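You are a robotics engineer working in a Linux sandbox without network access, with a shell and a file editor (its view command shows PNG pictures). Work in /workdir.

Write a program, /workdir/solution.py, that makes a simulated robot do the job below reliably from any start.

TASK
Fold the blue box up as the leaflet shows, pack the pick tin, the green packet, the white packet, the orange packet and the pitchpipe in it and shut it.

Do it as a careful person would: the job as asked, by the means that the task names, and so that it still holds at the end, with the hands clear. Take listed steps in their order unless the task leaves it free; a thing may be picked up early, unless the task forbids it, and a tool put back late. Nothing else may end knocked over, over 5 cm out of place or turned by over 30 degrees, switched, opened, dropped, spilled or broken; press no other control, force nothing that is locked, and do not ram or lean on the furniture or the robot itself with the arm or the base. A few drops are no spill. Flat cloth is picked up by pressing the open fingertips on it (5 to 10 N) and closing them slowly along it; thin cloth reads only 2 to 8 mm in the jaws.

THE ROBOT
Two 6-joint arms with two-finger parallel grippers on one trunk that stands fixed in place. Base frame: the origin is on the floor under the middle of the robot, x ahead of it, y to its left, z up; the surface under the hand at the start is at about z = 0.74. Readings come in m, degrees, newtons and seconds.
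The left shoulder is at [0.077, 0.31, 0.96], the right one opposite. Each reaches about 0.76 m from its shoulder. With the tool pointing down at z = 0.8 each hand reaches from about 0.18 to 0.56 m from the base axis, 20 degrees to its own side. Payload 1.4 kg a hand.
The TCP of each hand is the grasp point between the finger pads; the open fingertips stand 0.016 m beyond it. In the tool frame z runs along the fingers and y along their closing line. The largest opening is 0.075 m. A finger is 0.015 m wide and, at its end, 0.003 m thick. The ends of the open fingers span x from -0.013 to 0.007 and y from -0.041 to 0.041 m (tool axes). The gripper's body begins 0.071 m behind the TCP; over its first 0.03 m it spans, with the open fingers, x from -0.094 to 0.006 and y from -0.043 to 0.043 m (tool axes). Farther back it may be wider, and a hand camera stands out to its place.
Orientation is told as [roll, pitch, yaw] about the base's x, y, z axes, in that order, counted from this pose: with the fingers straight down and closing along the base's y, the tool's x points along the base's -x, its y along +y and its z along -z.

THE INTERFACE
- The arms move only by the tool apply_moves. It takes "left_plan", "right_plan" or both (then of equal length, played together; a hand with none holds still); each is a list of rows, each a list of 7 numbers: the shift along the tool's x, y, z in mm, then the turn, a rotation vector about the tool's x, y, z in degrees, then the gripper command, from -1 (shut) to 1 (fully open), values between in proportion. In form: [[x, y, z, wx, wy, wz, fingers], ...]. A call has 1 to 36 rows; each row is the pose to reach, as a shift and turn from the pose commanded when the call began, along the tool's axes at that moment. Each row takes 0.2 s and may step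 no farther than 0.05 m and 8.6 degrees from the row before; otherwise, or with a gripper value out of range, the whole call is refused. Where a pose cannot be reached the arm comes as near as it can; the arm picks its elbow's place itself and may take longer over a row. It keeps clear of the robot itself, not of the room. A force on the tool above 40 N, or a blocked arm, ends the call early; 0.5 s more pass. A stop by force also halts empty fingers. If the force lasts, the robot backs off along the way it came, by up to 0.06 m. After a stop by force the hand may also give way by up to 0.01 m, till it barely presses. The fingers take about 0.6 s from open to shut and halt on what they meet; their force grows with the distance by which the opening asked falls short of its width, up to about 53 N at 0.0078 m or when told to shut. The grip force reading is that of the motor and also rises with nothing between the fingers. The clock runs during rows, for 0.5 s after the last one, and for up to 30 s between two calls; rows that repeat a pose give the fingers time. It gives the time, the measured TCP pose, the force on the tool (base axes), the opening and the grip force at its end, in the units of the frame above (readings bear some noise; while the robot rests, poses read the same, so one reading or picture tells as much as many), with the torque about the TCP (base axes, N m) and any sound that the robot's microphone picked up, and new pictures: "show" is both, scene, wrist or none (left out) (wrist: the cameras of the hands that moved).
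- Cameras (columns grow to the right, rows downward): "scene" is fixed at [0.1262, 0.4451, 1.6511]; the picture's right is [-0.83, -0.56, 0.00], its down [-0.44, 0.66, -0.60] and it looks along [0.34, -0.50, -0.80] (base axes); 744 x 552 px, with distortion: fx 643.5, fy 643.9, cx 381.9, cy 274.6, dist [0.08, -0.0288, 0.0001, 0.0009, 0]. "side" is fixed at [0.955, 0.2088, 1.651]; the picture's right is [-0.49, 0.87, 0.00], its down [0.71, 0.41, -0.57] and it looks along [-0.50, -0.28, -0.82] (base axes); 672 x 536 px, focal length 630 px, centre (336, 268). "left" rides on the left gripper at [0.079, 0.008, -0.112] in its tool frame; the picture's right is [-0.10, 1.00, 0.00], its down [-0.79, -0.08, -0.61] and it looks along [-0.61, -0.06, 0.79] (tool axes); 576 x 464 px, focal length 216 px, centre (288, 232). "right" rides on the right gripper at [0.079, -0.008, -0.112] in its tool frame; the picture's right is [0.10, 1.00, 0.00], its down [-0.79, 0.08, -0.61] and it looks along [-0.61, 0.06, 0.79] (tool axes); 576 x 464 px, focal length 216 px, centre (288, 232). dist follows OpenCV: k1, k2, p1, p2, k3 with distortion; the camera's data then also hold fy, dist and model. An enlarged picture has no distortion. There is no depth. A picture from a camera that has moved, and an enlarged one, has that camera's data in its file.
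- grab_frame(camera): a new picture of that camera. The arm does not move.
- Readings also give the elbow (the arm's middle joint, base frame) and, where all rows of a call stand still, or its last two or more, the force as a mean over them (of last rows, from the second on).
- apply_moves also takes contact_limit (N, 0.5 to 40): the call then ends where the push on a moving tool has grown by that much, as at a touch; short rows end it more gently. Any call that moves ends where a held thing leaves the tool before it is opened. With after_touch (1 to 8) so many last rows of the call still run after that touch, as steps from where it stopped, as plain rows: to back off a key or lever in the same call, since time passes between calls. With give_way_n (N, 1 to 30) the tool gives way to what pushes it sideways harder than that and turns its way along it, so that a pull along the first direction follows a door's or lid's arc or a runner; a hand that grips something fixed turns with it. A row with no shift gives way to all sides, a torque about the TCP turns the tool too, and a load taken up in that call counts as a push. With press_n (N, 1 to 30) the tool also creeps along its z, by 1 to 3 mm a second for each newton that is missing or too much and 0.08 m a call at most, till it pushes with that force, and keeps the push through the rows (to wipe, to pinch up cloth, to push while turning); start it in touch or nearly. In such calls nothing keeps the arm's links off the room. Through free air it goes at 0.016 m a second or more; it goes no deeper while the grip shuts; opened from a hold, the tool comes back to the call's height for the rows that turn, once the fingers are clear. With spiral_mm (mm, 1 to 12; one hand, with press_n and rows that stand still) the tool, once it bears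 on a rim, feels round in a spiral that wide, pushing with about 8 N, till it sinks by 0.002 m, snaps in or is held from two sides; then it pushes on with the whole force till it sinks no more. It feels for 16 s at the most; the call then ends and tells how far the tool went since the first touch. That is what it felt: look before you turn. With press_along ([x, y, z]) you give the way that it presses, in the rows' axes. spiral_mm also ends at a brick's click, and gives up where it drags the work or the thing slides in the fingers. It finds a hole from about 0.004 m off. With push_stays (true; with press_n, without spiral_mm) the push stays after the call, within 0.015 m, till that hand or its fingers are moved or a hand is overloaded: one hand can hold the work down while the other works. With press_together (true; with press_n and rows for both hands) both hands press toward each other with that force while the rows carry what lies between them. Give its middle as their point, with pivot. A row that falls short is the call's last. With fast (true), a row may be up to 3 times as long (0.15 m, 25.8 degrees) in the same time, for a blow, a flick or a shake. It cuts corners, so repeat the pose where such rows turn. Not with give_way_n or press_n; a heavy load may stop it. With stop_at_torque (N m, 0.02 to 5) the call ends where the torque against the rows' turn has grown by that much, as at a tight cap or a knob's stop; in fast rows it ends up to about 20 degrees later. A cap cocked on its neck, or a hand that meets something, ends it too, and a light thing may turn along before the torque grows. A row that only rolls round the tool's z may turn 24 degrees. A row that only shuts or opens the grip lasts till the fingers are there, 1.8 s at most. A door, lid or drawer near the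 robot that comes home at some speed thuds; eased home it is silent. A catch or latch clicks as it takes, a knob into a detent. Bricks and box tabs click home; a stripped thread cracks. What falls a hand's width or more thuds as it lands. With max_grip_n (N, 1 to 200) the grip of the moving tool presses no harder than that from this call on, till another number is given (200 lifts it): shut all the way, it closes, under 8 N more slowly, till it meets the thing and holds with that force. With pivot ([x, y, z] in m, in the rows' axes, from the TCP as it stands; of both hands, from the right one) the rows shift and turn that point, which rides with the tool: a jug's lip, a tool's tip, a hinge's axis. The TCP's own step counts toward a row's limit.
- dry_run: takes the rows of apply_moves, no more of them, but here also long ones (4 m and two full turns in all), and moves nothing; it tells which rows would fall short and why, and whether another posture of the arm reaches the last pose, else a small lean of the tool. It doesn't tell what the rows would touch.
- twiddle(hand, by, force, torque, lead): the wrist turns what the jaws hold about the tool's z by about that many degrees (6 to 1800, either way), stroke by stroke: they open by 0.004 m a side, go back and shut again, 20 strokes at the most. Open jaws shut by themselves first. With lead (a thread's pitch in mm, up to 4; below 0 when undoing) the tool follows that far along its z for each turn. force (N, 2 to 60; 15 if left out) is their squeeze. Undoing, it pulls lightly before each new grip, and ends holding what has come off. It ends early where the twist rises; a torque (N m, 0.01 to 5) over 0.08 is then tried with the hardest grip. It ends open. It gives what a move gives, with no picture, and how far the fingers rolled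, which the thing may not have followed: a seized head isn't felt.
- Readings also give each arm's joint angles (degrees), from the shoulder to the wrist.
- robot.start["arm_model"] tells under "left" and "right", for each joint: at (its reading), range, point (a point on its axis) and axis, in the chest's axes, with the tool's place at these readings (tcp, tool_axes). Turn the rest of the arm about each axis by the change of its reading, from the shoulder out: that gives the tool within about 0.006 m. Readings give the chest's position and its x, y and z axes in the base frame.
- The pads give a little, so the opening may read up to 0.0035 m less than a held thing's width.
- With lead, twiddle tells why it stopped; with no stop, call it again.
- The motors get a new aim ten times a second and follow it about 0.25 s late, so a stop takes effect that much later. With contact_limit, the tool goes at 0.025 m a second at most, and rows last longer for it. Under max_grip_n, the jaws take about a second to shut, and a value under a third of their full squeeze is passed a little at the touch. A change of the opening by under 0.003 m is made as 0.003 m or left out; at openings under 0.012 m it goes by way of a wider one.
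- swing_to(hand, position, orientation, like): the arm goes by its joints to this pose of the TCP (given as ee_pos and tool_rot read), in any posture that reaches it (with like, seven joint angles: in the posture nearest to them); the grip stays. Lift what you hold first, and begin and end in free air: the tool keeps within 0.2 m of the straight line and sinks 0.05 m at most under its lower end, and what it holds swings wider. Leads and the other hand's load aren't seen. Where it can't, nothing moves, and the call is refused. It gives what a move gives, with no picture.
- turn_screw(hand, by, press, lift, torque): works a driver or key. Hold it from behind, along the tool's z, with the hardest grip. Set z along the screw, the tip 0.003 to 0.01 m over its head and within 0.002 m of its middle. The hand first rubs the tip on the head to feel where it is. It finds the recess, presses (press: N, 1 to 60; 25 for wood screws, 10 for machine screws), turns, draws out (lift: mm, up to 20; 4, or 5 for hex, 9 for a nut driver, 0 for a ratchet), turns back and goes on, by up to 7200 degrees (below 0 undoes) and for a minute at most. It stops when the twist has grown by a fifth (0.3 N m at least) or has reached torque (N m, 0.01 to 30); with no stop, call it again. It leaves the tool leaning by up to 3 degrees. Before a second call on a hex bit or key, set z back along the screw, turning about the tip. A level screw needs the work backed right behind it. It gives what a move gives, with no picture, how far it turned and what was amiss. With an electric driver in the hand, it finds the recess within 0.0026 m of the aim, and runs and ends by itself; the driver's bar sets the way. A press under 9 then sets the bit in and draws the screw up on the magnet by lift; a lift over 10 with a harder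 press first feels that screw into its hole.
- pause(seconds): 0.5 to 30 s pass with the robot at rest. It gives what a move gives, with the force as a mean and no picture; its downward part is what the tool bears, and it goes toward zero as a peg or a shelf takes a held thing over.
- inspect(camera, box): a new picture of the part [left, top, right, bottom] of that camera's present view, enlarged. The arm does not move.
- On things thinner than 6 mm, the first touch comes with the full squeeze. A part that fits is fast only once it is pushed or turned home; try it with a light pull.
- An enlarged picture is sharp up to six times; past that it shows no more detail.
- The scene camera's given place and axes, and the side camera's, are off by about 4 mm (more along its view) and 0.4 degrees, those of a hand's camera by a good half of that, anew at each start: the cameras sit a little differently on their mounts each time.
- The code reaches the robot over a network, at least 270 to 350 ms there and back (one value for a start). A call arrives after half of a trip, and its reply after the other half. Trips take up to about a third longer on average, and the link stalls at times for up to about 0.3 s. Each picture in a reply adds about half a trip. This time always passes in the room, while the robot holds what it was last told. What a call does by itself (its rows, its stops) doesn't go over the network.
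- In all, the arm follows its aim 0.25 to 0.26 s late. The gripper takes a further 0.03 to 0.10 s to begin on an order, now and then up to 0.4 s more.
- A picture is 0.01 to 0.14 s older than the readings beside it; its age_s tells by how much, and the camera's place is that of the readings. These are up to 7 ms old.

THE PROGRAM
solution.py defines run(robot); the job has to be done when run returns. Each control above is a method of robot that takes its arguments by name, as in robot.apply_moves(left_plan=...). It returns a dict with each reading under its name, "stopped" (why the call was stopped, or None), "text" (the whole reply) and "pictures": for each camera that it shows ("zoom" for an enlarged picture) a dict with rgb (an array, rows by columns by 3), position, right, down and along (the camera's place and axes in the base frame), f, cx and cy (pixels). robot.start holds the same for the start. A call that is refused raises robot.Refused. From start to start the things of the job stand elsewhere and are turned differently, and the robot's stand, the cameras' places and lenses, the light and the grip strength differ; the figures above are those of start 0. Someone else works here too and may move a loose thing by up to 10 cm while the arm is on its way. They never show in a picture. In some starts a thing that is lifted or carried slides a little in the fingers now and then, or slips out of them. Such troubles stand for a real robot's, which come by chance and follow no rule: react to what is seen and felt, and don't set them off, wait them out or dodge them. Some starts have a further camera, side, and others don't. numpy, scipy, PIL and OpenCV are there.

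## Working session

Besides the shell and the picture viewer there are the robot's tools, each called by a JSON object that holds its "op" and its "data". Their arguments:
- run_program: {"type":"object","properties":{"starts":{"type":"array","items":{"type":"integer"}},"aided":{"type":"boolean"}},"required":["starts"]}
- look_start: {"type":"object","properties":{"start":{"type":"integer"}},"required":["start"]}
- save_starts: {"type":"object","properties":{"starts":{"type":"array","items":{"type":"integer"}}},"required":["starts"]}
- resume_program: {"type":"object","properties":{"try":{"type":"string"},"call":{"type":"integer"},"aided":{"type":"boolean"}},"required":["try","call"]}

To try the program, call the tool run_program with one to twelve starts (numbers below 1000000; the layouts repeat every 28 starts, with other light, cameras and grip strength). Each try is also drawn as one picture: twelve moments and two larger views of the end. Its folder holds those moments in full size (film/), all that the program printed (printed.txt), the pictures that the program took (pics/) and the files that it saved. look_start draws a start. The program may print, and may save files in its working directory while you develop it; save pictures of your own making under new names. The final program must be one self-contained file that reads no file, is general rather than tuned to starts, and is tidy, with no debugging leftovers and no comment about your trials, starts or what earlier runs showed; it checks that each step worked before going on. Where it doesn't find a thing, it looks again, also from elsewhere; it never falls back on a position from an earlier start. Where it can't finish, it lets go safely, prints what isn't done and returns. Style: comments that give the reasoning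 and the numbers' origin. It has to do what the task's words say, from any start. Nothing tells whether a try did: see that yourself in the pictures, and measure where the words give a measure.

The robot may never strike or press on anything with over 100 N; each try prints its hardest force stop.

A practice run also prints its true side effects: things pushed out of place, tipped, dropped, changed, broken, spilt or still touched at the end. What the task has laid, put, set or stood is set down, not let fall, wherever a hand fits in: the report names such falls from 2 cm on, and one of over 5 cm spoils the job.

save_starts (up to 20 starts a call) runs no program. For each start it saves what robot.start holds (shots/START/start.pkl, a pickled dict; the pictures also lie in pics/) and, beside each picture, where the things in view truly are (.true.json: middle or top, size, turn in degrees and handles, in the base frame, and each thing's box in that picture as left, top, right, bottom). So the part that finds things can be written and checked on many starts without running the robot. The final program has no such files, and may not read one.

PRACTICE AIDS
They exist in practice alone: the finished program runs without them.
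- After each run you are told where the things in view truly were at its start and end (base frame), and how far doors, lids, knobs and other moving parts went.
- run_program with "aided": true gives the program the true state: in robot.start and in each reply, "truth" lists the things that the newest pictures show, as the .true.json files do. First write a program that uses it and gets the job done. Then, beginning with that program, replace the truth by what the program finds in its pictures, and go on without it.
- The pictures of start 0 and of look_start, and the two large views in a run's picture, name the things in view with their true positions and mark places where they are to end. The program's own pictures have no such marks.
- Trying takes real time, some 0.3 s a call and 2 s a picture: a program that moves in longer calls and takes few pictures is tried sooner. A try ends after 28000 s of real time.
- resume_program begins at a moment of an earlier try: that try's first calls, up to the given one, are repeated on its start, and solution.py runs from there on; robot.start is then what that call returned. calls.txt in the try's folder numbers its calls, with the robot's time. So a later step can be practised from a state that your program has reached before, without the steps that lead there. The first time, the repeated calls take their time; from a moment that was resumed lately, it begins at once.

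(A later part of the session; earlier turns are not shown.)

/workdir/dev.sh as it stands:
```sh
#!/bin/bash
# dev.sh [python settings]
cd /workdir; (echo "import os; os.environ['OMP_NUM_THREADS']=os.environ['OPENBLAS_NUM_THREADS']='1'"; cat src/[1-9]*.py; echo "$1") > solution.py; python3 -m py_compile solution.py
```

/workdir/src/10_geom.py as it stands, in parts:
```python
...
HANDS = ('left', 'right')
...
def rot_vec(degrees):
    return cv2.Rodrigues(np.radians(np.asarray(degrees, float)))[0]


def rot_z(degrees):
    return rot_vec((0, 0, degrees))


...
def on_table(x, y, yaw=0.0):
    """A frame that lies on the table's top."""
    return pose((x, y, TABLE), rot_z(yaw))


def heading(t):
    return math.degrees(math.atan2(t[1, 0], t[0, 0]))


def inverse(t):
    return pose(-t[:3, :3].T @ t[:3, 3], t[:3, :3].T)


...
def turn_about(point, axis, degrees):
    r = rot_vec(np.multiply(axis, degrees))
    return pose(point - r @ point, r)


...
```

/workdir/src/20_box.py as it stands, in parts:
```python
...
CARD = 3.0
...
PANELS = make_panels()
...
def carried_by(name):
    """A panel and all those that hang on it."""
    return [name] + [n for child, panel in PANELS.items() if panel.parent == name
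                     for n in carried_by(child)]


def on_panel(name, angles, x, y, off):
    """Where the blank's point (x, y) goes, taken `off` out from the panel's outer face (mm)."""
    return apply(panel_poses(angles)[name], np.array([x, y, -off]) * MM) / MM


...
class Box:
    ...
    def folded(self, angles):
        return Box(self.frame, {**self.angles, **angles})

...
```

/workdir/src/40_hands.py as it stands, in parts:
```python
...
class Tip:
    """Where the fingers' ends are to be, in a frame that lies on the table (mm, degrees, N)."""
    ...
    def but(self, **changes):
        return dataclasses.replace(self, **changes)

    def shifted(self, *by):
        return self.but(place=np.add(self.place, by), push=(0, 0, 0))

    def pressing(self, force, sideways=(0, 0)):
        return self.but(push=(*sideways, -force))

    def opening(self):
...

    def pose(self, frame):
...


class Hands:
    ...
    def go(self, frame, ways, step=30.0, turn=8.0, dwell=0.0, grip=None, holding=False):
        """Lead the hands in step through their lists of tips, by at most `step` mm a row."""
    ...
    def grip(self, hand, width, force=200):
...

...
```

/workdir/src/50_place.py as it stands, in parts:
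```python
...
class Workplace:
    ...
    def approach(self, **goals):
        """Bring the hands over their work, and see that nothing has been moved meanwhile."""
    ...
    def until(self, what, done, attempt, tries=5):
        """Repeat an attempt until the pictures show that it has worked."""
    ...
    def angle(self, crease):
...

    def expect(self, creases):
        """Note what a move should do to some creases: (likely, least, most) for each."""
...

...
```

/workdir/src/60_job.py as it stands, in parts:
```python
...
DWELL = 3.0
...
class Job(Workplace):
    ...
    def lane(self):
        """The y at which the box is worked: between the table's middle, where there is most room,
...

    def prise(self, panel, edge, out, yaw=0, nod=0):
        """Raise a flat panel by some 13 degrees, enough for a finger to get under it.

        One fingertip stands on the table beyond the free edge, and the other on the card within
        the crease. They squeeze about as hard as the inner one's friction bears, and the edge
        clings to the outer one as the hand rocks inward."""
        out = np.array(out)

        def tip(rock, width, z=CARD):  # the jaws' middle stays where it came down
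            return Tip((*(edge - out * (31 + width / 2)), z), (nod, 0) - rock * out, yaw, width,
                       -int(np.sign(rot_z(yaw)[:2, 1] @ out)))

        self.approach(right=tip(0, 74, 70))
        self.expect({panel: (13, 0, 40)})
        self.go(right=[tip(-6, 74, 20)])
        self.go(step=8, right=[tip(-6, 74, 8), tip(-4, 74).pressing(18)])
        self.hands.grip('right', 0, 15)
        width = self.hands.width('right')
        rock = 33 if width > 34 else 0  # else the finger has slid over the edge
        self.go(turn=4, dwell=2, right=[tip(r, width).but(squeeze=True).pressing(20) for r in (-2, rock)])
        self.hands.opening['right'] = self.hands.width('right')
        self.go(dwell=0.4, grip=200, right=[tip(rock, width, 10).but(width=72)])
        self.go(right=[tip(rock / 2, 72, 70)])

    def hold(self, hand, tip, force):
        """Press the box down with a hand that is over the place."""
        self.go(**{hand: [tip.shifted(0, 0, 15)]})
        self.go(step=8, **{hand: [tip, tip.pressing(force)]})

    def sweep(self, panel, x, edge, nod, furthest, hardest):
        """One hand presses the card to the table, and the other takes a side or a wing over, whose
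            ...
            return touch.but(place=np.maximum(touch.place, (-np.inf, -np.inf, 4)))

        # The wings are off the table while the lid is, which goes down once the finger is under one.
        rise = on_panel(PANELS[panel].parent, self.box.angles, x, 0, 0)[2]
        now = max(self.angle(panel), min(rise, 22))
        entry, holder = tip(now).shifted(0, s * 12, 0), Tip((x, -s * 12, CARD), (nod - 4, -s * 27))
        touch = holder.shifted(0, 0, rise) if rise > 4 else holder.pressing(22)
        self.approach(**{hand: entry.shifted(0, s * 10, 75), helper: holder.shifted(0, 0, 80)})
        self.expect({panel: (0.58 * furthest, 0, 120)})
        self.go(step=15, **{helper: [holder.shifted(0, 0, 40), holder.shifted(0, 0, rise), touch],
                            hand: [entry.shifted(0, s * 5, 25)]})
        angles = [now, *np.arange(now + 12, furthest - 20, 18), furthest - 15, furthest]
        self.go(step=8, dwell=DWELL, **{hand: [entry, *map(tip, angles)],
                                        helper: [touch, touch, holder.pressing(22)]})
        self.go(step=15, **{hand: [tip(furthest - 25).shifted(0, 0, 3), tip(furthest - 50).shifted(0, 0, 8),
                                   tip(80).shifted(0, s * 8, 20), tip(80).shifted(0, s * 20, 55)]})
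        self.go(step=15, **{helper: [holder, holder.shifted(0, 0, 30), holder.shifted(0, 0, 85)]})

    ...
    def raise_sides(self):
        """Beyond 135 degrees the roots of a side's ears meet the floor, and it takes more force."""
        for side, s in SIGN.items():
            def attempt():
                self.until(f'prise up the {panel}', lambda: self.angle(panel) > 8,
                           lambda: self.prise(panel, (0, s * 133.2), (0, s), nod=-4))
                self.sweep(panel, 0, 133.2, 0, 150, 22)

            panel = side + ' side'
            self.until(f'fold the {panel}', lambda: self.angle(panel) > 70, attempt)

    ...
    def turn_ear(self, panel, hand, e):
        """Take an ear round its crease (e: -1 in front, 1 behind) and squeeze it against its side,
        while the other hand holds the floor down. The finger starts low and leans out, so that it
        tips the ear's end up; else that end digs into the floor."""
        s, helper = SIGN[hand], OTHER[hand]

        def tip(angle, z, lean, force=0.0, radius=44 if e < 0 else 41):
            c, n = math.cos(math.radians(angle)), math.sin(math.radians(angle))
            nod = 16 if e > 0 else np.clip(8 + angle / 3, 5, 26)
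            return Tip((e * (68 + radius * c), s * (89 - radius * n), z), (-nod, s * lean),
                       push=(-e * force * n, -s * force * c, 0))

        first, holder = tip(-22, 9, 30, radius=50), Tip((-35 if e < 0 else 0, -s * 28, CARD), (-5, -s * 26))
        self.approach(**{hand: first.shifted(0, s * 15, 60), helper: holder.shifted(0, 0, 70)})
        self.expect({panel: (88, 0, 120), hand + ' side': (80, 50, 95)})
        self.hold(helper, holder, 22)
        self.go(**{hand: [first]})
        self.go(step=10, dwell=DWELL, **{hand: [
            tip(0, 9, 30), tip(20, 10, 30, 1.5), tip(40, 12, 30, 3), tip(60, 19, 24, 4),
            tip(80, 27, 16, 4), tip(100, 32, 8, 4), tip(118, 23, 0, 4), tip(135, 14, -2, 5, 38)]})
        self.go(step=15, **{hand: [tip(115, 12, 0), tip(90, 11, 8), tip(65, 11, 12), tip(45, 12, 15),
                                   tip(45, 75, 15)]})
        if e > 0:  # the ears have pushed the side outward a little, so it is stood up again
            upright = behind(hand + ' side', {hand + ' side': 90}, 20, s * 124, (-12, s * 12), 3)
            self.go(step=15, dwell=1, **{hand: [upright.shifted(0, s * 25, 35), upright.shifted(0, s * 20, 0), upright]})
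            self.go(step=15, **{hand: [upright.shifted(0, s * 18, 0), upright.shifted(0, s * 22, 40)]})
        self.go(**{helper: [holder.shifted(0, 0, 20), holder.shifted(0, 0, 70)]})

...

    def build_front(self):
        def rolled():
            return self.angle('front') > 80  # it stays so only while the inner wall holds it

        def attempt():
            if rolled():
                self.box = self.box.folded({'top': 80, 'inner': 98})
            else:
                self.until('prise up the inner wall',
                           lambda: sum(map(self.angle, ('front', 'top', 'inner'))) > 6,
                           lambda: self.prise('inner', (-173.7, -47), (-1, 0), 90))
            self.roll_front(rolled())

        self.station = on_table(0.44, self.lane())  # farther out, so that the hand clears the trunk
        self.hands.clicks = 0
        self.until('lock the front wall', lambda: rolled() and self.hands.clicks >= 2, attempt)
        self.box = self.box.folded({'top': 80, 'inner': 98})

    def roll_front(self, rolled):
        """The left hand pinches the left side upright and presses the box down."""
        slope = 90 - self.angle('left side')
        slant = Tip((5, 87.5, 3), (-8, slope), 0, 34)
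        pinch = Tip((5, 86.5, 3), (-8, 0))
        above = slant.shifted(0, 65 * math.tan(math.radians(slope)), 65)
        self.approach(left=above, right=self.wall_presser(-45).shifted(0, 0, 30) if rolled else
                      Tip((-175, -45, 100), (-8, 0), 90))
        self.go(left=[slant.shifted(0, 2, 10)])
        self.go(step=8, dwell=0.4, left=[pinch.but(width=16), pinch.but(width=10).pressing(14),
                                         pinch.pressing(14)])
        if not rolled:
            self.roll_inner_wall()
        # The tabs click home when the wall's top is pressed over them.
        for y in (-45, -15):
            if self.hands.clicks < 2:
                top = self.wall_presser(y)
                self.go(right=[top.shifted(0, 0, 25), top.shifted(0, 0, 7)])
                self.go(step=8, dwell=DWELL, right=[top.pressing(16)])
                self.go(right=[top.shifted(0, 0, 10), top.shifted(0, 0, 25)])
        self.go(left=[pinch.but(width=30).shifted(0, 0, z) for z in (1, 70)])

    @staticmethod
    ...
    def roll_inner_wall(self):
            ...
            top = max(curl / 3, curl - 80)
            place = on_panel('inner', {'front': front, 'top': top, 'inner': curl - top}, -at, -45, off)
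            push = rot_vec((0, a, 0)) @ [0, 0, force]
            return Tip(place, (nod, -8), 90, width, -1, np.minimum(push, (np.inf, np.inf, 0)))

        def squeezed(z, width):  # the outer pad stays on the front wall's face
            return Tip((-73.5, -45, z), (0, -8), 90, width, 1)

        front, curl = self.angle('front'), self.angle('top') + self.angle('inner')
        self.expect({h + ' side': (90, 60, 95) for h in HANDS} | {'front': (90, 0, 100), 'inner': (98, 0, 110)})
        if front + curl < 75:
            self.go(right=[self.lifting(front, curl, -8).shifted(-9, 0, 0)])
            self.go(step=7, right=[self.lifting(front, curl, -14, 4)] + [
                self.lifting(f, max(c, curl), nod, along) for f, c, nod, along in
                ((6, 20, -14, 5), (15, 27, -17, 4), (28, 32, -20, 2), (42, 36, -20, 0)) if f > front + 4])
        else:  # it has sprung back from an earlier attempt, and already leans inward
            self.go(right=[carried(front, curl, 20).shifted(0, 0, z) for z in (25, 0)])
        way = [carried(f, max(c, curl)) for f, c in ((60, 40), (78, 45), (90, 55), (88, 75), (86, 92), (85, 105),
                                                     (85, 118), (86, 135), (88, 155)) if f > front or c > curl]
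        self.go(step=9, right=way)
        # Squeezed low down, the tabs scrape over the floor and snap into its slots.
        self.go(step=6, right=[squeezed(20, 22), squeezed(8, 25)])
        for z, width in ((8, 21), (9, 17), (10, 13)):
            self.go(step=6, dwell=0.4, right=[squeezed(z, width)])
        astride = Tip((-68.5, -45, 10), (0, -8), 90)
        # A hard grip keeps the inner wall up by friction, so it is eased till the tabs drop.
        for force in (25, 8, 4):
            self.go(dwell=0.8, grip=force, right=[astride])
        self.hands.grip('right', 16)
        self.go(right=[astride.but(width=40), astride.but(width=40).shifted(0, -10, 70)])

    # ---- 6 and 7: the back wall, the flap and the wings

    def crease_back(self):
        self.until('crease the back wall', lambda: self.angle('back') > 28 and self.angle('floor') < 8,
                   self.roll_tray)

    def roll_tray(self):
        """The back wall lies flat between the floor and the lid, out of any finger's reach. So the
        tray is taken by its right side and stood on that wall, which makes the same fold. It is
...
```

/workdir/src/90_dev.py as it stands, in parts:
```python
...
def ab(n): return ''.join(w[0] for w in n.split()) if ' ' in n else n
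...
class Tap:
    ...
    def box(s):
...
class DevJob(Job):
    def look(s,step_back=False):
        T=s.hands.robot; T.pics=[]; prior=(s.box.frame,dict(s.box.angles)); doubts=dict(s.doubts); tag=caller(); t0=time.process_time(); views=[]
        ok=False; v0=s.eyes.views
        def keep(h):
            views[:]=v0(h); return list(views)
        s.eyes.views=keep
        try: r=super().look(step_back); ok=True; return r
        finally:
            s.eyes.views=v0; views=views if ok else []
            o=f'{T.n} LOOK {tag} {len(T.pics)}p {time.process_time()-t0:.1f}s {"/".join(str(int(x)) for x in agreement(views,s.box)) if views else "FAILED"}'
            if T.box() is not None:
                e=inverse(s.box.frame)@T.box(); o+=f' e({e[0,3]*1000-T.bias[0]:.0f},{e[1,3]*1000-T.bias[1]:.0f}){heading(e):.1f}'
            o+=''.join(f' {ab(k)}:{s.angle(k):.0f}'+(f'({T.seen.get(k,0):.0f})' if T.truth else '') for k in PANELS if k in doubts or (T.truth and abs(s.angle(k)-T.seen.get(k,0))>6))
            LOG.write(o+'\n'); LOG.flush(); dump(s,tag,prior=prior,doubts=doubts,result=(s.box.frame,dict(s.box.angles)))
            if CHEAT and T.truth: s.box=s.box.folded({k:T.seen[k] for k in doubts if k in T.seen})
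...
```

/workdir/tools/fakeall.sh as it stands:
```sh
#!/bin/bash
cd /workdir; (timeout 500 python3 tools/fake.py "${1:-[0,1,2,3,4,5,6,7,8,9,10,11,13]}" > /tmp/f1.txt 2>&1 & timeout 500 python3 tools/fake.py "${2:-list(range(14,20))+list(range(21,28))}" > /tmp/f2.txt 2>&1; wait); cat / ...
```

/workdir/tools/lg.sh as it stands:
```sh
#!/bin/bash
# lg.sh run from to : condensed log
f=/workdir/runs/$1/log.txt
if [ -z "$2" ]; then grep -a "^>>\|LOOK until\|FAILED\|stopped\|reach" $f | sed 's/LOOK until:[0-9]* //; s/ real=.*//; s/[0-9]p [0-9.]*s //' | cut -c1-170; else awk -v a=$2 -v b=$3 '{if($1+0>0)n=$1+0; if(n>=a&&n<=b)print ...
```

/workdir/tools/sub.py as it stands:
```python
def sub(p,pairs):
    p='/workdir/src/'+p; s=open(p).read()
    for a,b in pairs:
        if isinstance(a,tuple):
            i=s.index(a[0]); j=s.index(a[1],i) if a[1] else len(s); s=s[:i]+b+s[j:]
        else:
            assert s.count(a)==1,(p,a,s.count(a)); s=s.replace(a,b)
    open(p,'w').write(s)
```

```bash
cd /workdir && tools/lg.sh 074_start4 202 330 210 | grep -av "let_go\| rise\|LOOK\|,7[0-9])w7\|,1[0-9])w74" | sed -E 's/the commanded pose.*//; s/\(the readings.*//; s/stopped in row/ST/; s/the force on the tool passed its limit//; s/roll_inner_wall://' | head -60
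```

```text
203 prise:1527 r(-149,-52,-2)w73F(5,1,30) box(0,-0,2)-1/0 
204 prise:1528 r(-149,-51,1)w61F(2,2,10) box(-4,-0,2)-1/0 ST 1 (right hand):  at 40 N 
>> Could not prise up the inner wall (ST 1 (right hand):  at 40 N 
211 prise:1524 r(-145,-49,68)w75F(0,0,2) box(-1,0,2)-1/0 
215 prise:1526 r(-147,-46,13)w75F(0,-2,2) box(-1,-0,2)-1/0 
216 prise:1527 r(-152,-49,-2)w74F(4,2,28) box(-1,-0,2)-1/0 
217 prise:1528 r(-154,-51,-2)w59F(-1,2,28) box(-8,-1,2)-1/0 
218 prise:1531 r(-140,-46,6)w0F(3,3,0) box(-13,-1,2)-1/0 top:3 
219 prise:1533 r(-150,-48,27)w72F(3,1,-1) box(2,-7,2)-2/0 rfe:98 
224 prise:1524 r(-146,-48,67)w72F(3,2,0) box(1,1,2)-0/0 
228 prise:1526 r(-146,-47,14)w72F(0,-1,2) box(0,1,2)0/0 
229 prise:1527 r(-150,-50,-1)w74F(5,1,28) box(0,1,2)0/0 
230 prise:1528 r(-154,-51,-2)w56F(0,2,27) box(-7,-1,2)0/0 
231 prise:1531 r(-140,-47,5)w0F(3,1,1) box(-13,0,2)0/0 
232 prise:1533 r(-151,-48,27)w72F(3,1,-1) box(3,-1,2)0/0 
237 prise:1524 r(-146,-48,67)w72F(-1,-1,0) box(-0,1,2)-0/0 
241 prise:1526 r(-146,-47,14)w72F(0,-1,2) box(-0,1,2)-0/0 
242 prise:1527 r(-152,-50,-2)w72F(5,3,29) box(-0,1,2)-0/0 
243 prise:1528 r(-154,-51,-2)w56F(-1,0,28) box(-6,-0,2)-0/0 
244 prise:1531 r(-141,-49,7)w7F(-3,-2,4) box(-13,-1,2)-0/0 
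245 prise:1533 r(-152,-49,27)w72F(1,0,-1) box(-2,-2,2)-0/0 rfe:101 
250 prise:1524 r(-146,-47,67)w72F(2,2,-1) box(0,1,2)-0/0 
254 prise:1526 r(-146,-45,15)w72F(1,0,2) box(0,0,2)-0/0 
255 prise:1527 r(-152,-49,-1)w72F(5,2,29) box(0,0,2)-0/0 
256 prise:1528 r(-154,-50,-2)w56F(1,3,28) box(-7,-1,2)-0/0 
257 prise:1531 r(-141,-47,7)w8F(-4,-2,4) box(-13,-1,2)-0/0 
258 prise:1533 r(-148,-47,27)w72F(-1,0,0) box(-2,-6,2)-0/0 rfe:100 
>> Could not lock the front wall (could not prise up the inner wall); looking again.
269 reach_for_box:1391 r(-3,-90,69)w44F(-4,-1,1) box(0,1,2)0/0 
273 tow:1447 r(-3,-88,14)w2F(1,0,2) box(0,-2,2)0/0 rs:90 
274 tow:1449 r(-4,-88,15)w2F(-2,-1,0) box(-1,-4,2)0/0 
275 tow:1450 r(-3,-90,66)w44F(-1,0,-2) box(-1,-4,2)0/0 rs:88 
279 prise:1524 r(-145,-48,68)w74F(-1,0,0) box(0,0,2)-0/0 
284 prise:1527 r(-152,-50,-2)w73F(4,2,30) box(0,-0,2)-0/0 
285 prise:1528 r(-150,-49,1)w67F(2,3,8) box(-2,-0,2)-0/0 ST 1 (right hand):  at 40 N 
>> Could not prise up the inner wall (ST 1 (right hand):  at 40 N 
296 prise:1526 r(-146,-47,16)w75F(0,0,1) box(-0,0,2)-0/0 
297 prise:1527 r(-152,-49,-1)w74F(4,1,25) box(-0,0,2)-0/0 
298 prise:1528 r(-153,-50,-1)w56F(1,0,25) box(-5,-1,2)-0/0 
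299 prise:1531 r(-148,-50,17)w45F(0,2,14) box(-5,0,2)-0/0 inner:28 top:14 rfe:95 
300 prise:1533 r(-151,-49,27)w72F(3,2,-1) box(-2,-1,1)-0/0 inner:9 top:4 rfe:100 
305 roll_front:1648 l(6,88,66)w32F(7,-6,-1) r(-177,-47,100)w0F(0,0,3) box(-0,0,2)-1/0 
310 roll_front:1650 l(6,91,13)w32F(-6,5,1) box(-0,0,2)-1/0 
311 roll_front:1651 l(4,88,2)w2F(-1,1,16) box(1,1,1)0/0 
312 1696 r(-189,-46,1)w0F(0,-1,2) box(1,1,1)0/0 
313 1697 l(4,88,2)w2F(-1,0,16) r(-127,-46,72)w0F(-3,1,-4) box(1,1,3)0/1 inner:22 top:18 front:34 lfe:-23 
314 1704 l(3,88,2)w2F(0,0,16) r(-62,-48,19)w30F(-1,-2,4) box(-0,1,1)-1/0 rfe:90 inner:80 front:87 top:70 rs:92 lfe:-61 
315 1706 l(3,88,2)w2F(1,1,17) r(-60,-47,6)w25F(-1,0,2) box(-0,1,1)-1/0 top:80 lfe:-67 
316 1708 l(3,88,2)w2F(0,1,16) r(-63,-46,6)w20F(3,1,3) box(-0,1,1)-1/0 inner:86 front:89 
317 1708 l(4,88,2)w2F(1,1,17) r(-64,-46,6)w17F(2,2,3) box(-0,1,1)-1/0 inner:95 top:75 lfe:-69 
318 1708 l(4,88,2)w2F(0,1,17) r(-66,-46,6)w13F(4,1,1) box(-0,1,1)0/0 inner:104 top:70 lfe:-71 
319 1712 l(4,88,2)w2F(0,1,17) r(-68,-46,6)w9F(5,1,0) box(-0,1,1)0/0 inner:111 lfe:-72 
320 1712 r(-68,-46,6)w9F(4,2,-2) box(-0,1,1)0/0 
321 1712 r(-68,-46,6)w9F(4,1,-1) box(-0,1,1)0/0 
322 1713 l(3,88,2)w2F(1,1,16) r(-66,-46,7)w16F(1,-1,-1) box(-0,1,2)0/0 inner:104 top:68 lfe:-68 
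323 1714 l(3,88,2)w2F(0,1,18) r(-71,-58,75)w40F(1,1,-1) box(-0,1,1)-1/0 inner:64 top:44 front:52 lfe:-41 rs:88 
324 roll_front:1659 l(3,88,2)w2F(0,0,17) r(-67,-47,55)w0F(0,-1,2) box(-0,1,1)-1/0 inner:70 top:47 front:50 
325 roll_front:1660 l(4,88,2)w2F(1,0,16) r(-70,-48,48)w0F(1,-1,20) box(-0,1,1)-1/0 inner:75 top:49 front:48 rs:91 
326 roll_front:1661 l(3,88,2)w2F(0,0,17) r(-69,-46,71)w0F(0,0,-3) box(-0,1,1)-1/0 inner:64 top:44 rs:88 
327 roll_front:1659 l(3,88,2)w2F(1,-1,16) r(-68,-16,54)w0F(-1,0,3) box(-0,1,1)-1/0 inner:72 top:48 
```

```bash
cd /workdir && python3 - <<'E'
import sys; sys.path.insert(0,'tools')
from sub import sub
sub('60_job.py',[
(("        out = np.array(out)\n\n        def tip(rock, width","    def hold(self"),'''        out = np.array(out)
        outer = int(np.sign(rot_z(yaw)[:2, 1] @ out))

        def tip(finger, rock, z, width=74):  # the jaws' middle stays 38 mm within the edge
            place = edge + out * (finger * width / 2 - 38)
            return Tip((*place, z), (nod, 0) - rock * out, yaw, width, finger * outer)

        landing = tip(1, -7, 0).shifted(*9 * out, 0)
        self.approach(right=landing.shifted(0, 0, 65))
        self.expect({panel: (13, 0, 40)})
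        self.go(right=[landing.shifted(0, 0, 14)])
        self.go(step=8, right=[landing, landing.pressing(4), tip(1, -7, 0).pressing(4, -3 * out),
                               tip(0, -3.5, CARD / 2).pressing(15, -out)])
        self.hands.grip('right', 0, 15)
        width = self.hands.width('right')
        rock = 33 if width > 34 else 0  # else the finger has slid over the edge
        self.go(turn=4, dwell=2, right=[tip(-1, r, CARD, width).but(squeeze=True).pressing(18) for r in (0, rock)])
        self.hands.opening['right'] = self.hands.width('right')
        self.go(dwell=0.4, grip=200, right=[tip(0, rock, 36, 72)])
        self.go(right=[tip(0, rock / 2, 80, 72)])

'''),
("self.sweep(panel, 0, 133.2, 0, 150, 22)","self.sweep(panel, 0, 133.2, 0, 147, 14)"),
('''        """Beyond 135 degrees the roots of a side's ears meet the floor, and it takes more force."""''',
'''        """The sides have to rest nearly upright: else their ears stand too high, and jam under the
        inner wall. Beyond 135 degrees the ears meet the flat end walls and give way outward."""'''),
("        self.expect({panel: (0.58 * furthest, 0, 120)})\n","        self.expect({panel: (0.58 * furthest, 0, 120)} | dict.fromkeys(carried_by(panel)[1:], (-15, -60, 10)))\n"),
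("""        first, holder = tip(-22, 9, 30, radius=50), Tip(""","""        now = min(self.angle(panel), 0)
        first, holder = tip(now - 22, 9, 30, radius=50), Tip("""),
("self.expect({panel: (88, 0, 120),","self.expect({panel: (88, -60, 120),"),
("            tip(0, 9, 30), tip(20, 10, 30, 1.5),","            tip(now, 9, 30), tip(0, 9, 30), tip(20, 10, 30, 1.5),"),
(("        def squeezed(z, width):","        front, curl = self.angle('front')"),'''        def squeezed(z, width, nod=0):  # the outer pad stays on the front wall, which is 50 mm high
            return Tip((-73.5 - (50 - z) * math.tan(math.radians(nod)), -45, z), (nod, -8), 90, width, 1)

'''),
(("        # Squeezed low down","    # ---- 6 and 7"),'''        # The tabs scrape over the floor till they are over its slots. The hand leans inward, or its
        # pads would squash the wall's top; sliding down, the inner one then draws the tabs in.
        self.go(step=6, right=[squeezed(20, 22), squeezed(15, 25, 2), squeezed(15, 16, 5)])
        astride = squeezed(15, 13, 5).but(squeeze=True)
        self.go(dwell=1.2, grip=20, right=[astride])
        self.go(step=4, dwell=1.2, right=[astride.shifted(0, 0, -11)])
        self.hands.grip('right', 20)
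        self.go(right=[Tip((-68.5, -45, 10), (0, -8), 90, 40), Tip((-68.5, -55, 80), (0, -8), 90, 40)])

'''),
])
E
tools/fakeall.sh '[0]' '[3]' && ./dev.sh "STOP='fold_wings'"
```

```text
0 0 0 555s 204 6 T12 ^57 ^15 gr:171 ^57 ^15 wh:102 ^57 ^57 ^57 | roll_inner_wall/hands:-0
3 0.05 0 583s 224 6 T12 ^15 wh:45 ^15 pi:122 ^57 ^57 ^15 wh:221 ^57 ^57 ^15 pi:301 ^57 | roll_inner_wall/hands:-1
```

{"op": "resume_program", "data": {"try": "070_start4", "call": 68, "aided": true}}

```text
start 4: the program ran to its end; ended at 774 s after 337 calls; force stops 0; side effects: none; picture: runs/075_start4/film.png
truly, at the start (base frame, m): blue box middle [0.386, -0.065, 0.741], turned -100.0 degrees; pick tin middle [0.33, 0.201, 0.748], turned -133.0 degrees; blue box inside top [0.388, -0.065, 0.743], turned -100.0 degrees; green packet middle [0.545, 0.166, 0.749], turned 96.0 degrees; white packet middle [0.426, 0.125, 0.748], turned -156.0 degrees; orange packet middle [0.357, -0.264, 0.75], turned 94.0 degrees; pitchpipe middle [0.432, -0.356, 0.748], turned 138.0 degrees; hand brush middle [0.405, 0.385, 0.889], turned -88.0 degrees; blue box right side middle [0.368, -0.173, 0.741], turned to 0.0 degrees (shut 90.0, open 0.0); blue box right front ear middle [0.272, -0.157, 0.741], turned to -0.0 degrees (shut 90.0, open 0.0); blue box right back ear middle [0.461, -0.189, 0.741], turned to 0.0 degrees (shut 90.0, open 0.0); blue box front wall middle [0.292, -0.049, 0.741], turned to -0.0 degrees (shut 90.0, open 0.0); blue box wall top middle [0.266, -0.044, 0.741], turned to -0.0 degrees (shut 90.0, open 0.0); blue box back wall middle [0.48, -0.081, 0.741], turned to -0.0 degrees (shut 90.0, open 0.0); blue box inner wall middle [0.24, -0.04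, 0.741], turned to -0.0 degrees (shut 90.0, open 0.0); blue box right lid wing middle [0.555, -0.195, 0.741], turned to 0.0 degrees (shut 90.0, open 0.0)
truly, at the end (base frame, m): blue box middle [0.436, -0.092, 0.742], turned -91.0 degrees; pick tin middle [0.33, 0.201, 0.748], turned -133.0 degrees; blue box inside top [0.437, -0.092, 0.743], turned -91.0 degrees; green packet middle [0.545, 0.166, 0.749], turned 96.0 degrees; white packet middle [0.426, 0.125, 0.748], turned -156.0 degrees; orange packet middle [0.357, -0.264, 0.75], turned 94.0 degrees; blue box inner wall middle [0.343, -0.091, 0.798], turned to 64.0 degrees (shut 90.0, open 0.0); blue box wall top middle [0.329, -0.091, 0.777], turned to 22.6 degrees (shut 90.0, open 0.0); blue box left side middle [0.437, -0.003, 0.765], turned to 83.5 degrees (shut 90.0, open 0.0); blue box right front ear middle [0.363, -0.153, 0.769], turned to 82.4 degrees (shut 90.0, open 0.0); blue box front wall middle [0.347, -0.091, 0.758], turned to 44.0 degrees (shut 90.0, open 0.0); blue box left back ear middle [0.505, -0.03, 0.768], turned to 89.9 degrees (shut 90.0, open 0.0); blue box left front ear middle [0.368, -0.031, 0.768], turned to 89.0 degrees (shut 90.0, open 0.0); blue box right side middle [0.435, -0.182, 0.765], turned to 81.8 degrees (shut 90.0, open 0.0); blue box right back ear middle [0.503, -0.157, 0.768], turned to 90.7 degrees (shut 90.0, open 0.0); blue box back wall middle [0.531, -0.093, 0.742], turned to 0.0 degrees (shut 90.0, open 0.0)
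truly, parts that move: blue box right side turns from 90 (shut) to 0 (open) degrees: 0 at the start, 0 to 145.4 on the way, 81.8 at the end; blue box right front ear turns from 90 (shut) to 0 (open) degrees: -0 at the start, -25.4 to 155.7 on the way, 82.4 at the end; blue box right back ear turns from 90 (shut) to 0 (open) degrees: 0 at the start, -25.3 to 161.4 on the way, 90.7 at the end; blue box front wall turns from 90 (shut) to 0 (open) degrees: -0 at the start, -0.2 to 90.8 on the way, 44 at the end; blue box wall top turns from 90 (shut) to 0 (open) degrees: -0 at the start, -3 to 90.5 on the way, 22.6 at the end; blue box back wall turns from 90 (shut) to 0 (open) degrees: -0 at the start, -0.3 to 0.2 on the way, 0 at the end; blue box inner wall turns from 90 (shut) to 0 (open) degrees: -0 at the start, -0.6 to 129.5 on the way, 64 at the end; blue box right lid wing turns from 90 (shut) to 0 (open) degrees: 0 at the start, 0 to 0.1 on the way, 0 at the end
NOT DONE build_front: could not lock the front wall
```

```bash
cd /workdir && cat > tools/l2.sh <<'E'
#!/bin/bash
# l2.sh run from to [width]: compact log without travel looks
/workdir/tools/lg.sh $1 $2 $3 260 | grep -av "^[0-9]* let_go\|^[0-9]* rise:\|LOOK [^u]" | sed -E 's/the commanded pose.*//; s/\(the readings.*//; s/stopped in row/ST/; s/the force on the tool passed its limit//; s/^([0-9]+) [a-z_]*:([0-9]+)/\1:\2/; s/LOOK until:[0-9]+ [0-9]+p [0-9.]+s/L/; s/ real=.*//' | cut -c1-${4:-170}
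E
chmod +x tools/l2.sh; tools/l2.sh 075_start4 69 230 | grep -a "ls:\|rs:\|fe:\|be:\|inner\|top\|>>\|ST\|:15[23]"
```

```text
69:1526 r(-1,104,67)w74F(7,6,0) box(0,-0,2)0/0 
73:1528 r(0,105,20)w74F(-7,-5,0) box(-0,-1,2)0/0 
74:1529 r(1,100,-0)w74F(4,6,16) box(-0,-1,1)0/0 
75:1531 r(0,98,-0)w66F(1,3,17) box(-0,0,1)0/0 
76:1534 r(1,82,7)w16F(0,3,4) box(-0,-1,1)0/0 ls:18 
77:1536 r(0,95,34)w72F(2,1,-2) box(0,-11,1)1/0 
78:1537 r(0,96,80)w72F(-5,-4,0) box(0,-11,1)1/0 
81 L 619/613 e(-0,-1)0.3 ls:19(18)
88:1570 l(-2,54,25)w0F(2,5,11) r(-3,-14,-0)w0F(1,-1,23) box(-0,-1,1)0/0 ls:145 lbe:-24 lfe:-24 
89:1570 l(-2,54,25)w0F(2,5,11) r(-3,-14,-0)w0F(1,-1,23) box(-0,-1,1)0/0 lbe:-26 lfe:-26 
90:1572 l(-0,117,90)w0F(2,-1,-2) r(-3,-14,-0)w0F(0,0,23) box(-0,-1,1)0/0 ls:83 lbe:-10 lfe:-10 
95 L 917/865 e(-0,0)0.1 ls:82(83) lfe:-9(-10) lbe:-8(-10)
96:1526 r(-0,-103,73)w74F(-1,0,2) box(-0,0,1)0/0 
100:1528 r(-1,-102,21)w74F(0,0,2) box(-0,0,1)0/0 
101:1529 r(-3,-100,1)w74F(2,1,14) box(-0,0,1)0/0 
102:1531 r(-3,-101,1)w64F(3,-3,14) box(-1,-2,1)0/0 
103:1534 r(-6,-87,9)w15F(1,0,2) box(-1,-2,1)0/0 rs:14 
104:1536 r(-1,-95,34)w72F(2,2,-1) box(-1,4,1)-1/0 
105:1537 r(-1,-95,79)w72F(2,1,-3) box(-1,4,1)-1/0 
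108 L 699/680 e(0,-0)-0.2 rs:13(14)
115:1570 l(-4,14,-1)w0F(-1,5,24) r(-2,-52,24)w0F(1,-5,11) box(-0,0,1)-0/0 rs:145 rfe:-24 rbe:-24 
117:1572 l(-4,14,-1)w0F(0,2,24) r(-1,-118,90)w0F(2,0,-2) box(-0,0,1)-0/0 rs:83 rfe:-10 rbe:-10 
122 L 942/866 e(-0,0)-0.1 rs:82(83) rfe:-10(-10) rbe:-11(-10)
>> END raise_sides call 122 t=199
131:1616 l(-32,70,18)w0F(0,-2,1) r(-37,-30,0)w0F(0,-1,22) box(-1,-0,1)-0/0 lfe:158 ls:79 
132:1619 l(-99,58,73)w0F(0,-2,-3) r(-37,-30,0)w0F(1,-2,21) box(-1,-0,1)-0/0 lfe:90 
137 L 958/929 e(-1,-0)-0.2 ls:79(79) lfe:90(90)
146:1616 l(34,69,9)w0F(5,-3,-2) r(-2,-30,-0)w0F(0,0,21) box(-1,0,1)-0/0 lbe:160 ls:77 
147:1619 l(97,60,72)w0F(0,0,-1) r(-2,-29,-0)w0F(0,0,21) box(-1,0,1)-0/0 lbe:91 ls:74 
148:1623 l(18,88,42)w0F(-4,4,1) r(-2,-29,-0)w0F(0,0,22) box(-1,0,1)-0/0 ls:92 
149:1624 l(19,111,75)w0F(0,0,-2) r(-2,-29,-0)w0F(2,-1,22) box(-1,0,1)-0/0 ls:84 
154 L 935/896 e(-1,0)-0.3 ls:83(84) lbe:91(91)
163:1616 l(-36,31,-1)w0F(-1,3,24) r(-34,-69,18)w0F(-1,0,1) box(-1,-0,1)-0/0 rfe:156 rs:80 
164:1619 l(-36,31,-1)w0F(1,3,24) r(-100,-59,74)w0F(1,0,-2) box(-1,-0,1)-0/0 rfe:88 
169 L 944/909 e(-1,0)-0.3 rs:79(80) rfe:88(88)
178:1616 l(-3,28,-1)w0F(-1,2,23) r(34,-70,11)w0F(2,1,1) box(-1,-0,1)-0/0 rbe:161 rs:78 
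179:1619 l(-2,28,-1)w0F(-1,3,22) r(97,-61,74)w0F(6,1,-1) box(-1,-0,1)-0/0 rbe:92 rs:75 
180:1623 l(-3,28,-1)w0F(-1,1,22) r(19,-87,40)w0F(-4,-2,1) box(-1,-0,1)-0/0 rs:92 
181:1624 l(-3,28,-1)w0F(-1,2,23) r(21,-110,77)w0F(0,1,-2) box(-1,-0,1)-0/0 rs:83 
186 L 947/861 e(-0,-1)-0.2 rs:83(83) rbe:93(92)
>> END turn_ears call 186 t=316
191:1447 r(0,-87,18)w2F(-4,-2,1) box(-1,-3,1)-0/0 rs:90 
193:1450 r(0,-91,71)w44F(3,2,-1) box(-1,0,2)0/0 rs:83 
197:1526 r(-145,-46,70)w74F(0,-1,1) box(-1,1,2)0/0 
201:1528 r(-146,-45,20)w74F(0,0,2) box(-1,1,2)0/0 
202:1529 r(-140,-48,1)w74F(0,1,14) box(-1,1,2)0/0 
203:1531 r(-143,-48,1)w61F(-3,2,14) box(-2,-0,2)0/0 
204:1534 r(-129,-45,10)w12F(-4,-3,2) box(-3,-0,2)0/0 rfe:94 
205:1536 r(-136,-46,35)w72F(1,1,-2) box(4,-3,2)1/0 
206:1537 r(-137,-46,79)w72F(3,2,-2) box(4,-3,2)1/0 rfe:89 
209 L 682/621 e(-1,0)0.4 inner:1(0)
210:1526 r(-146,-47,69)w72F(2,2,-1) box(-1,0,2)0/0 
214:1528 r(-144,-46,19)w72F(-1,-1,2) box(-1,1,2)0/0 
215:1529 r(-142,-48,0)w72F(-1,2,19) box(-1,1,2)0/0 
216:1531 r(-142,-48,-0)w65F(-4,0,17) box(-3,-0,2)-1/0 
217:1534 r(-128,-45,10)w14F(3,3,0) box(-3,-0,1)-1/0 rfe:97 
218:1536 r(-136,-47,35)w72F(-2,-1,-1) box(1,-4,1)0/0 rfe:98 
219:1537 r(-137,-47,79)w72F(4,2,0) box(1,-4,2)0/0 rfe:89 
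222 L 681/619 e(-0,0)0.1 inner:0(0)
223:1526 r(-145,-46,69)w72F(4,2,-1) box(-0,0,2)0/0 
227:1528 r(-145,-47,18)w72F(0,0,2) box(-0,0,2)0/0 
228:1529 r(-135,-47,2)w72F(0,1,12) box(2,0,2)0/0 
229:1531 r(-142,-48,0)w53F(-3,3,14) box(3,0,2)0/0 
230:1534 r(-130,-45,7)w7F(-2,0,0) box(2,0,2)0/0 inner:4 
```

```bash
cd /workdir && tools/l2.sh 075_start4 231 337 | grep -av ":15[23]" | head -64
```

```text
235 L 680/618 e(-1,-0)0.3 inner:1(4)
248 L 708/627 e(-1,-0)-0.4 inner:2(4)
261 L 699/631 e(-0,1)-0.0 inner:5(10)
262:1653 l(5,97,72)w34F(0,-1,2) r(-175,-44,101)w0F(-1,0,2) box(-0,1,2)-0/0 
267:1655 l(5,90,16)w34F(1,1,2) box(-1,0,2)-0/0 
268:1656 l(4,86,3)w2F(2,0,17) r(-176,-44,101)w0F(0,0,1) box(-1,0,1)-0/0 ls:89 
269:1701 r(-185,-45,4)w0F(0,0,2) box(-1,0,1)-0/0 
270:1702 l(4,86,2)w2F(-2,2,16) r(-128,-47,74)w0F(-4,-1,-2) box(0,0,1)-0/0 inner:27 top:12 front:34 
271:1709 l(4,87,2)w2F(-1,2,17) r(-61,-45,23)w30F(-1,-1,5) box(-2,1,1)-1/0 inner:52 top:90 front:88 rs:89 
272:1712 l(4,87,2)w2F(0,0,16) r(-63,-46,19)w20F(-5,0,10) box(-2,1,1)-0/0 rfe:91 inner:70 top:89 front:91 lfe:92 
273:1714 l(4,87,2)w2F(0,1,17) r(-64,-46,19)w20F(2,3,10) box(-2,1,1)-0/0 inner:73 top:87 
274:1715 r(-66,-47,16)w20F(-3,0,27) box(-2,1,1)-0/0 
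275:1716 l(4,87,2)w2F(0,1,17) r(-64,-45,5)w21F(1,0,4) box(-2,1,1)-0/0 inner:86 top:79 lfe:90 
276:1717 l(4,87,2)w2F(0,0,16) r(-69,-54,79)w40F(1,1,-2) box(-3,1,1)-1/0 rfe:88 inner:45 top:49 front:52 rs:83 
277:1664 l(3,87,2)w2F(0,0,16) r(-65,-45,59)w0F(2,0,1) box(-3,1,1)-1/0 inner:56 top:60 front:44 
278:1665 l(4,87,2)w2F(0,1,16) r(-65,-47,50)w0F(1,-1,17) box(-3,1,1)-1/0 rfe:93 inner:63 rs:89 
279:1666 l(4,87,2)w2F(0,1,16) r(-67,-44,75)w0F(-1,0,-2) box(-3,1,1)-1/0 rfe:88 inner:45 top:49 rs:83 
280:1664 l(4,87,2)w2F(2,-2,17) r(-67,-14,61)w0F(1,-1,3) box(-3,1,1)-1/0 inner:54 top:58 front:38 
281:1665 l(4,87,2)w2F(0,0,16) r(-71,-18,47)w0F(1,2,11) box(-3,1,1)-0/0 inner:63 front:26 top:66 lfe:85 rs:89 
282:1666 l(4,87,2)w2F(1,2,17) r(-68,-15,74)w0F(-3,0,0) box(-3,1,1)-0/0 inner:45 top:49 front:40 rs:83 
283:1667 l(7,87,72)w30F(-3,2,-2) r(-67,-15,74)w0F(-1,0,-1) box(-2,-3,1)-0/0 ls:84 
287 L 816/727 e(0,1)-0.1 front:40(40) inner:48(45) ls:84(84) rs:84(83)
288:1391 r(-1,-89,72)w45F(2,1,-1) box(0,1,1)-0/0 
292:1447 r(-0,-87,19)w2F(-4,-2,0) box(-0,-3,2)-0/0 rs:90 
293:1449 r(1,-88,19)w2F(1,0,2) box(0,-4,2)-0/0 
294:1450 r(0,-91,71)w45F(3,0,-2) box(0,-4,2)-0/0 rs:83 
298:1653 l(5,96,70)w35F(0,0,2) r(-176,-46,102)w0F(0,0,1) box(-0,1,2)-1/0 
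303:1655 l(6,90,15)w35F(-2,2,2) box(-0,1,2)-1/0 
304:1656 l(5,87,2)w2F(5,-2,17) r(-176,-46,101)w0F(0,-1,0) box(-0,1,2)0/0 ls:90 lfe:88 
305:1706 r(-99,-47,81)w0F(0,1,1) box(-0,1,1)0/0 
306:1709 l(5,87,2)w2F(1,0,16) r(-82,-47,20)w28F(-6,-1,2) box(-0,1,1)0/0 rfe:82 top:37 front:58 inner:34 rs:81 
307:1712 l(6,86,4)w2F(-1,1,3) r(-76,-48,21)w16F(-1,0,3) box(-0,1,2)0/0 rfe:84 front:77 top:14 inner:27 lfe:90 rs:70 ST 5 (right hand): the held thing left the tool; 
308:1712 l(6,87,1)w2F(-2,2,19) r(-77,-48,17)w17F(-5,-2,8) box(-0,1,1)0/0 front:75 top:18 inner:28 
309:1714 r(-77,-48,17)w16F(-1,1,11) box(-0,1,1)0/0 
310:1715 r(-80,-50,14)w17F(-2,1,28) box(-0,1,1)0/0 
311:1716 l(6,87,1)w2F(0,1,19) r(-82,-50,6)w26F(-1,4,14) box(-0,1,1)0/0 rfe:82 front:62 top:30 inner:43 
312:1717 l(5,87,1)w2F(0,0,19) r(-68,-54,76)w39F(0,0,-2) box(1,1,1)0/0 front:51 
313:1664 l(5,88,1)w2F(2,0,18) r(-66,-45,57)w0F(2,0,1) box(-2,2,1)-2/0 front:46 
314:1665 r(-67,-60,35)w0F(-3,-1,1) box(-2,2,1)-2/0 
315:1666 r(-67,-46,70)w0F(1,0,-2) box(-2,2,1)-2/0 
316:1664 r(-67,-14,56)w0F(0,0,2) box(-2,2,1)-2/0 
317:1665 r(-67,-30,34)w0F(-1,-1,1) box(-2,2,1)-2/0 
318:1666 r(-67,-15,70)w0F(0,0,-2) box(-2,2,1)-2/0 
319:1667 l(4,90,68)w30F(1,-1,-3) r(-67,-15,70)w0F(0,0,-2) box(-2,-1,1)-1/0 ls:81 
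323 L 874/752 e(-0,1)0.2 front:45(46) inner:39(43) ls:82(81) rs:70(70)
324:1653 l(3,98,64)w33F(5,-2,0) box(-0,1,1)0/0 
325:1653 r(-176,-45,99)w0F(1,0,2) box(-0,1,1)0/0 
330:1655 l(4,92,13)w33F(0,1,2) box(-0,0,1)0/0 
331:1656 l(3,87,1)w2F(3,-1,18) r(-176,-46,99)w0F(0,-1,2) box(-0,0,2)0/0 ls:89 
332:1706 r(-107,-45,84)w0F(-1,-1,2) box(-0,0,1)0/0 
333:1709 l(3,87,1)w2F(2,0,18) r(-80,-46,18)w30F(-5,-2,2) box(-0,0,1)0/0 rfe:78 front:61 rs:72 
334:1712 l(4,87,1)w2F(2,0,18) r(-77,-47,18)w17F(0,0,12) box(-0,0,1)0/0 rfe:84 front:75 top:18 inner:29 
335:1714 r(-77,-47,18)w17F(1,2,12) box(-0,0,1)0/0 
336:1715 r(-80,-48,15)w17F(-1,0,29) box(-0,0,1)0/0 
337:1716 l(4,87,1)w2F(1,1,17) r(-83,-48,10)w22F(-2,3,18) box(-0,0,1)0/0 rfe:80 front:64 top:30 inner:36 
```

```bash
cd /workdir && python3 - <<'E'
import sys; sys.path.insert(0,'tools')
from sub import sub
sub('90_dev.py',[("            o+=''.join(f' {ab(k)}:{s.angle(k):.0f}'","            if s.station is not None: e=inverse(s.station)@s.box.frame; o+=f' s({e[0,3]*1000:.0f},{e[1,3]*1000:.0f}){heading(e):.0f}'\n            o+=''.join(f' {ab(k)}:{s.angle(k):.0f}'")])
sub('60_job.py',[
("self.sweep(panel, 0, 133.2, 0, 147, 14)","self.sweep(panel, 0, 133.2, 0, 149, 17)"),
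(("    def build_front(self):","    # ---- 6 and 7"),'''    def build_front(self):
        def rolled():
            return self.angle('front') > 80  # it stays so only while the inner wall holds it

        self.station = on_table(0.44, self.lane())  # farther out, so that the hand clears the trunk
        self.hands.clicks = 0
        self.until('lock the front wall', lambda: rolled() and self.hands.clicks > 0,
                   lambda: self.press_wall() if rolled() else self.roll_front(), tries=7)
        self.box = self.box.folded({'top': 82, 'inner': 97})

    def press_wall(self):
        """The tabs click home when the inner edge of the wall's top is pressed down over them."""
        top = Tip((-66.5, 0, 50), (6, 0))
        self.approach(right=top.shifted(0, 0, 30))
        self.expect({'front': (90, 0, 100)})
        self.go(step=8, dwell=DWELL, right=[top.shifted(0, 0, 7), top.pressing(20)])
        self.go(right=[top.shifted(0, 0, 10), top.shifted(0, 0, 50)])

    def roll_front(self):
        """The left hand pinches the left side upright and presses the box down, while the right one
        brings up the front wall and rolls the inner wall over the ears."""
        slope = 90 - self.angle('left side')
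        slant, pinch = Tip((5, 87.5, 3), (-8, slope), 0, 34), Tip((5, 86.5, 3), (-8, 0))
        self.approach(left=slant.shifted(0, 65 * math.tan(math.radians(slope)), 65),
                      right=Tip((-175, -45, 100), (-8, 0), 90))
        self.go(left=[slant.shifted(0, 2, 10)])
        self.go(step=8, dwell=0.4, left=[pinch.but(width=16), pinch.but(width=10).pressing(4), pinch.pressing(4)])
        front, curl = self.angle('front'), self.angle('top') + self.angle('inner')
        self.expect({h + ' side': (90, 60, 95) for h in HANDS} | {'front': (90, 0, 100), 'inner': (98, 0, 110)})
        if front + curl < 75:
            self.lift_front(pinch, front, curl)
        else:  # it has sprung back from an earlier attempt, and already leans over the ears
            start = self.outside(front, 36, -25, 66).shifted(-12, 0, 0)
            self.go(left=[pinch.pressing(14)], right=[start.shifted(-10, 0, 45), start])
            self.go(step=9, right=[self.outside(angle, 36, -25, 66) for angle in (front, (front + 90) / 2, 90)]
                    + [self.outside(90, 36, -8, 45), self.outside(90, 27, 0, 36)])
        self.lock_front()
        self.go(left=[pinch.but(width=30).shifted(0, 0, z) for z in (1, 70)])

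    @staticmethod
    def outside(front, height, nod, width):
        """Open jaws with the outer pad on the front wall, its end this far up that wall."""
        overhang = (48 - height) * max(0, math.tan(math.radians(nod + 90 - front)))
        return Tip(on_panel('front', {'front': front}, -71.5 - height, -45, 0.5 + overhang), (nod, -8), 90, width, 1)

    def lift_front(self, pinch, front, curl):
        """One finger carries the inner wall up and over, which brings the front wall after it. To let
        it under that wall's edge, the left hand first tips the box up a little."""
        def lifting(front, curl, nod, along=0.0):
            # The edge clings 10 mm up the finger's flank while the finger pushes along the card.
            # The strip's two creases give in about the ratio that the pictures show.
            edge = on_panel('inner', {'front': front, 'top': 0.3 * curl, 'inner': 0.7 * curl}, -173.7, -45, 0)
            push = rot_vec((0, front + curl, 0)) @ [along, 0, 2 * (curl > 0)]
            return Tip(edge + rot_vec((0, nod, 0)) @ [-4, 0, -10], (nod, 0), 90, push=push)

        def carried(front, curl):  # the jaws open, so that the other finger comes down outside
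            a = front + curl
            nod, width, force, at = (np.interp(a, (123, 145, 163, 178, 190, 203, 221, 243), values) for values in (
                (-20, -18, -12, -8, -5, -5, -3, 0), (0, 0, 25, 52, 66, 66, 52, 30),
                (3, 4, 5, 7, 8, 8, 7, 3), (162, 160, 158, 156, 156, 156, 158, 160)))
            top = max(curl / 3, curl - 80)
            place = on_panel('inner', {'front': front, 'top': top, 'inner': curl - top}, -at, -45, 2.5)
            push = rot_vec((0, a, 0)) @ [0, 0, force]
            return Tip(place, (nod, -8), 90, width, -1, np.minimum(push, (np.inf, np.inf, 0)))

        height = on_panel('inner', self.box.angles, -173.7, -45, 0)[2]
        tilt = math.degrees(max(0, 20 - height) / 245)  # the edge lies 245 mm from the back crease
        front = max(front, 9 - curl / 2)
        entry = lifting(front, curl, -8).shifted(-10, 0, 0)
        self.go(step=15, left=[pinch.but(carry=turn_about(PANELS['floor'].point, (0, 1, 0), tilt))], right=[entry])
        self.go(step=7, right=[lifting(front, curl, -14, 2)])
        self.go(step=4, left=[pinch, pinch.pressing(14)], right=[lifting(front, curl, -14, 4)])
        self.go(step=7, right=[lifting(f, max(c, curl), nod, along) for f, c, nod, along in
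                               ((front - 3, 20, -14, 5), (15, 27, -17, 4), (28, 32, -20, 2), (42, 36, -20, 0))
                               if f > front - 4])
        self.go(step=9, right=[carried(f, max(c, curl)) for f, c in (
            (60, 40), (78, 45), (90, 55), (88, 75), (86, 92), (85, 105), (85, 118), (86, 135), (88, 155))])

    def lock_front(self):
        """Squeezed low down by a rising finger, the tabs scrape over the floor to its slots. The hand
        leans inward, or its pads would squash the wall's top; sliding down, it draws the tabs in."""
        self.go(step=6, right=[self.outside(90, 18, 0, 22), self.outside(90, 6, 4, 28)])
        for height, width in ((6, 24), (7, 20), (9, 16)):
            self.go(step=6, dwell=0.4, right=[self.outside(90, height, 4, width)])
        astride = self.outside(90, 11, 4, 12.5).but(squeeze=True)
        self.go(dwell=1.2, grip=22, right=[astride])
        self.go(step=4, dwell=1.2, right=[astride.shifted(0, 0, -8).pressing(10)])
        self.hands.grip('right', 20)
        self.go(right=[Tip((-68.5, -45, 10), (0, -8), 90, 40), Tip((-68.5, -55, 80), (0, -8), 90, 40)])

'''),
])
E
tools/fakeall.sh '[0]' '[3]' && ./dev.sh "STOP='fold_wings'"
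```

```text
0 0 0 546s 202 6 T12 ^57 ^15 gr:171 ^57 ^15 wh:102 ^57 ^57 ^57 | lock_front/hands:-1
3 0.05 0 571s 222 6 T12 ^15 wh:45 ^15 pi:122 ^57 ^57 ^15 wh:221 ^57 ^57 ^15 pi:301 ^57 | lock_front/hands:-2
```

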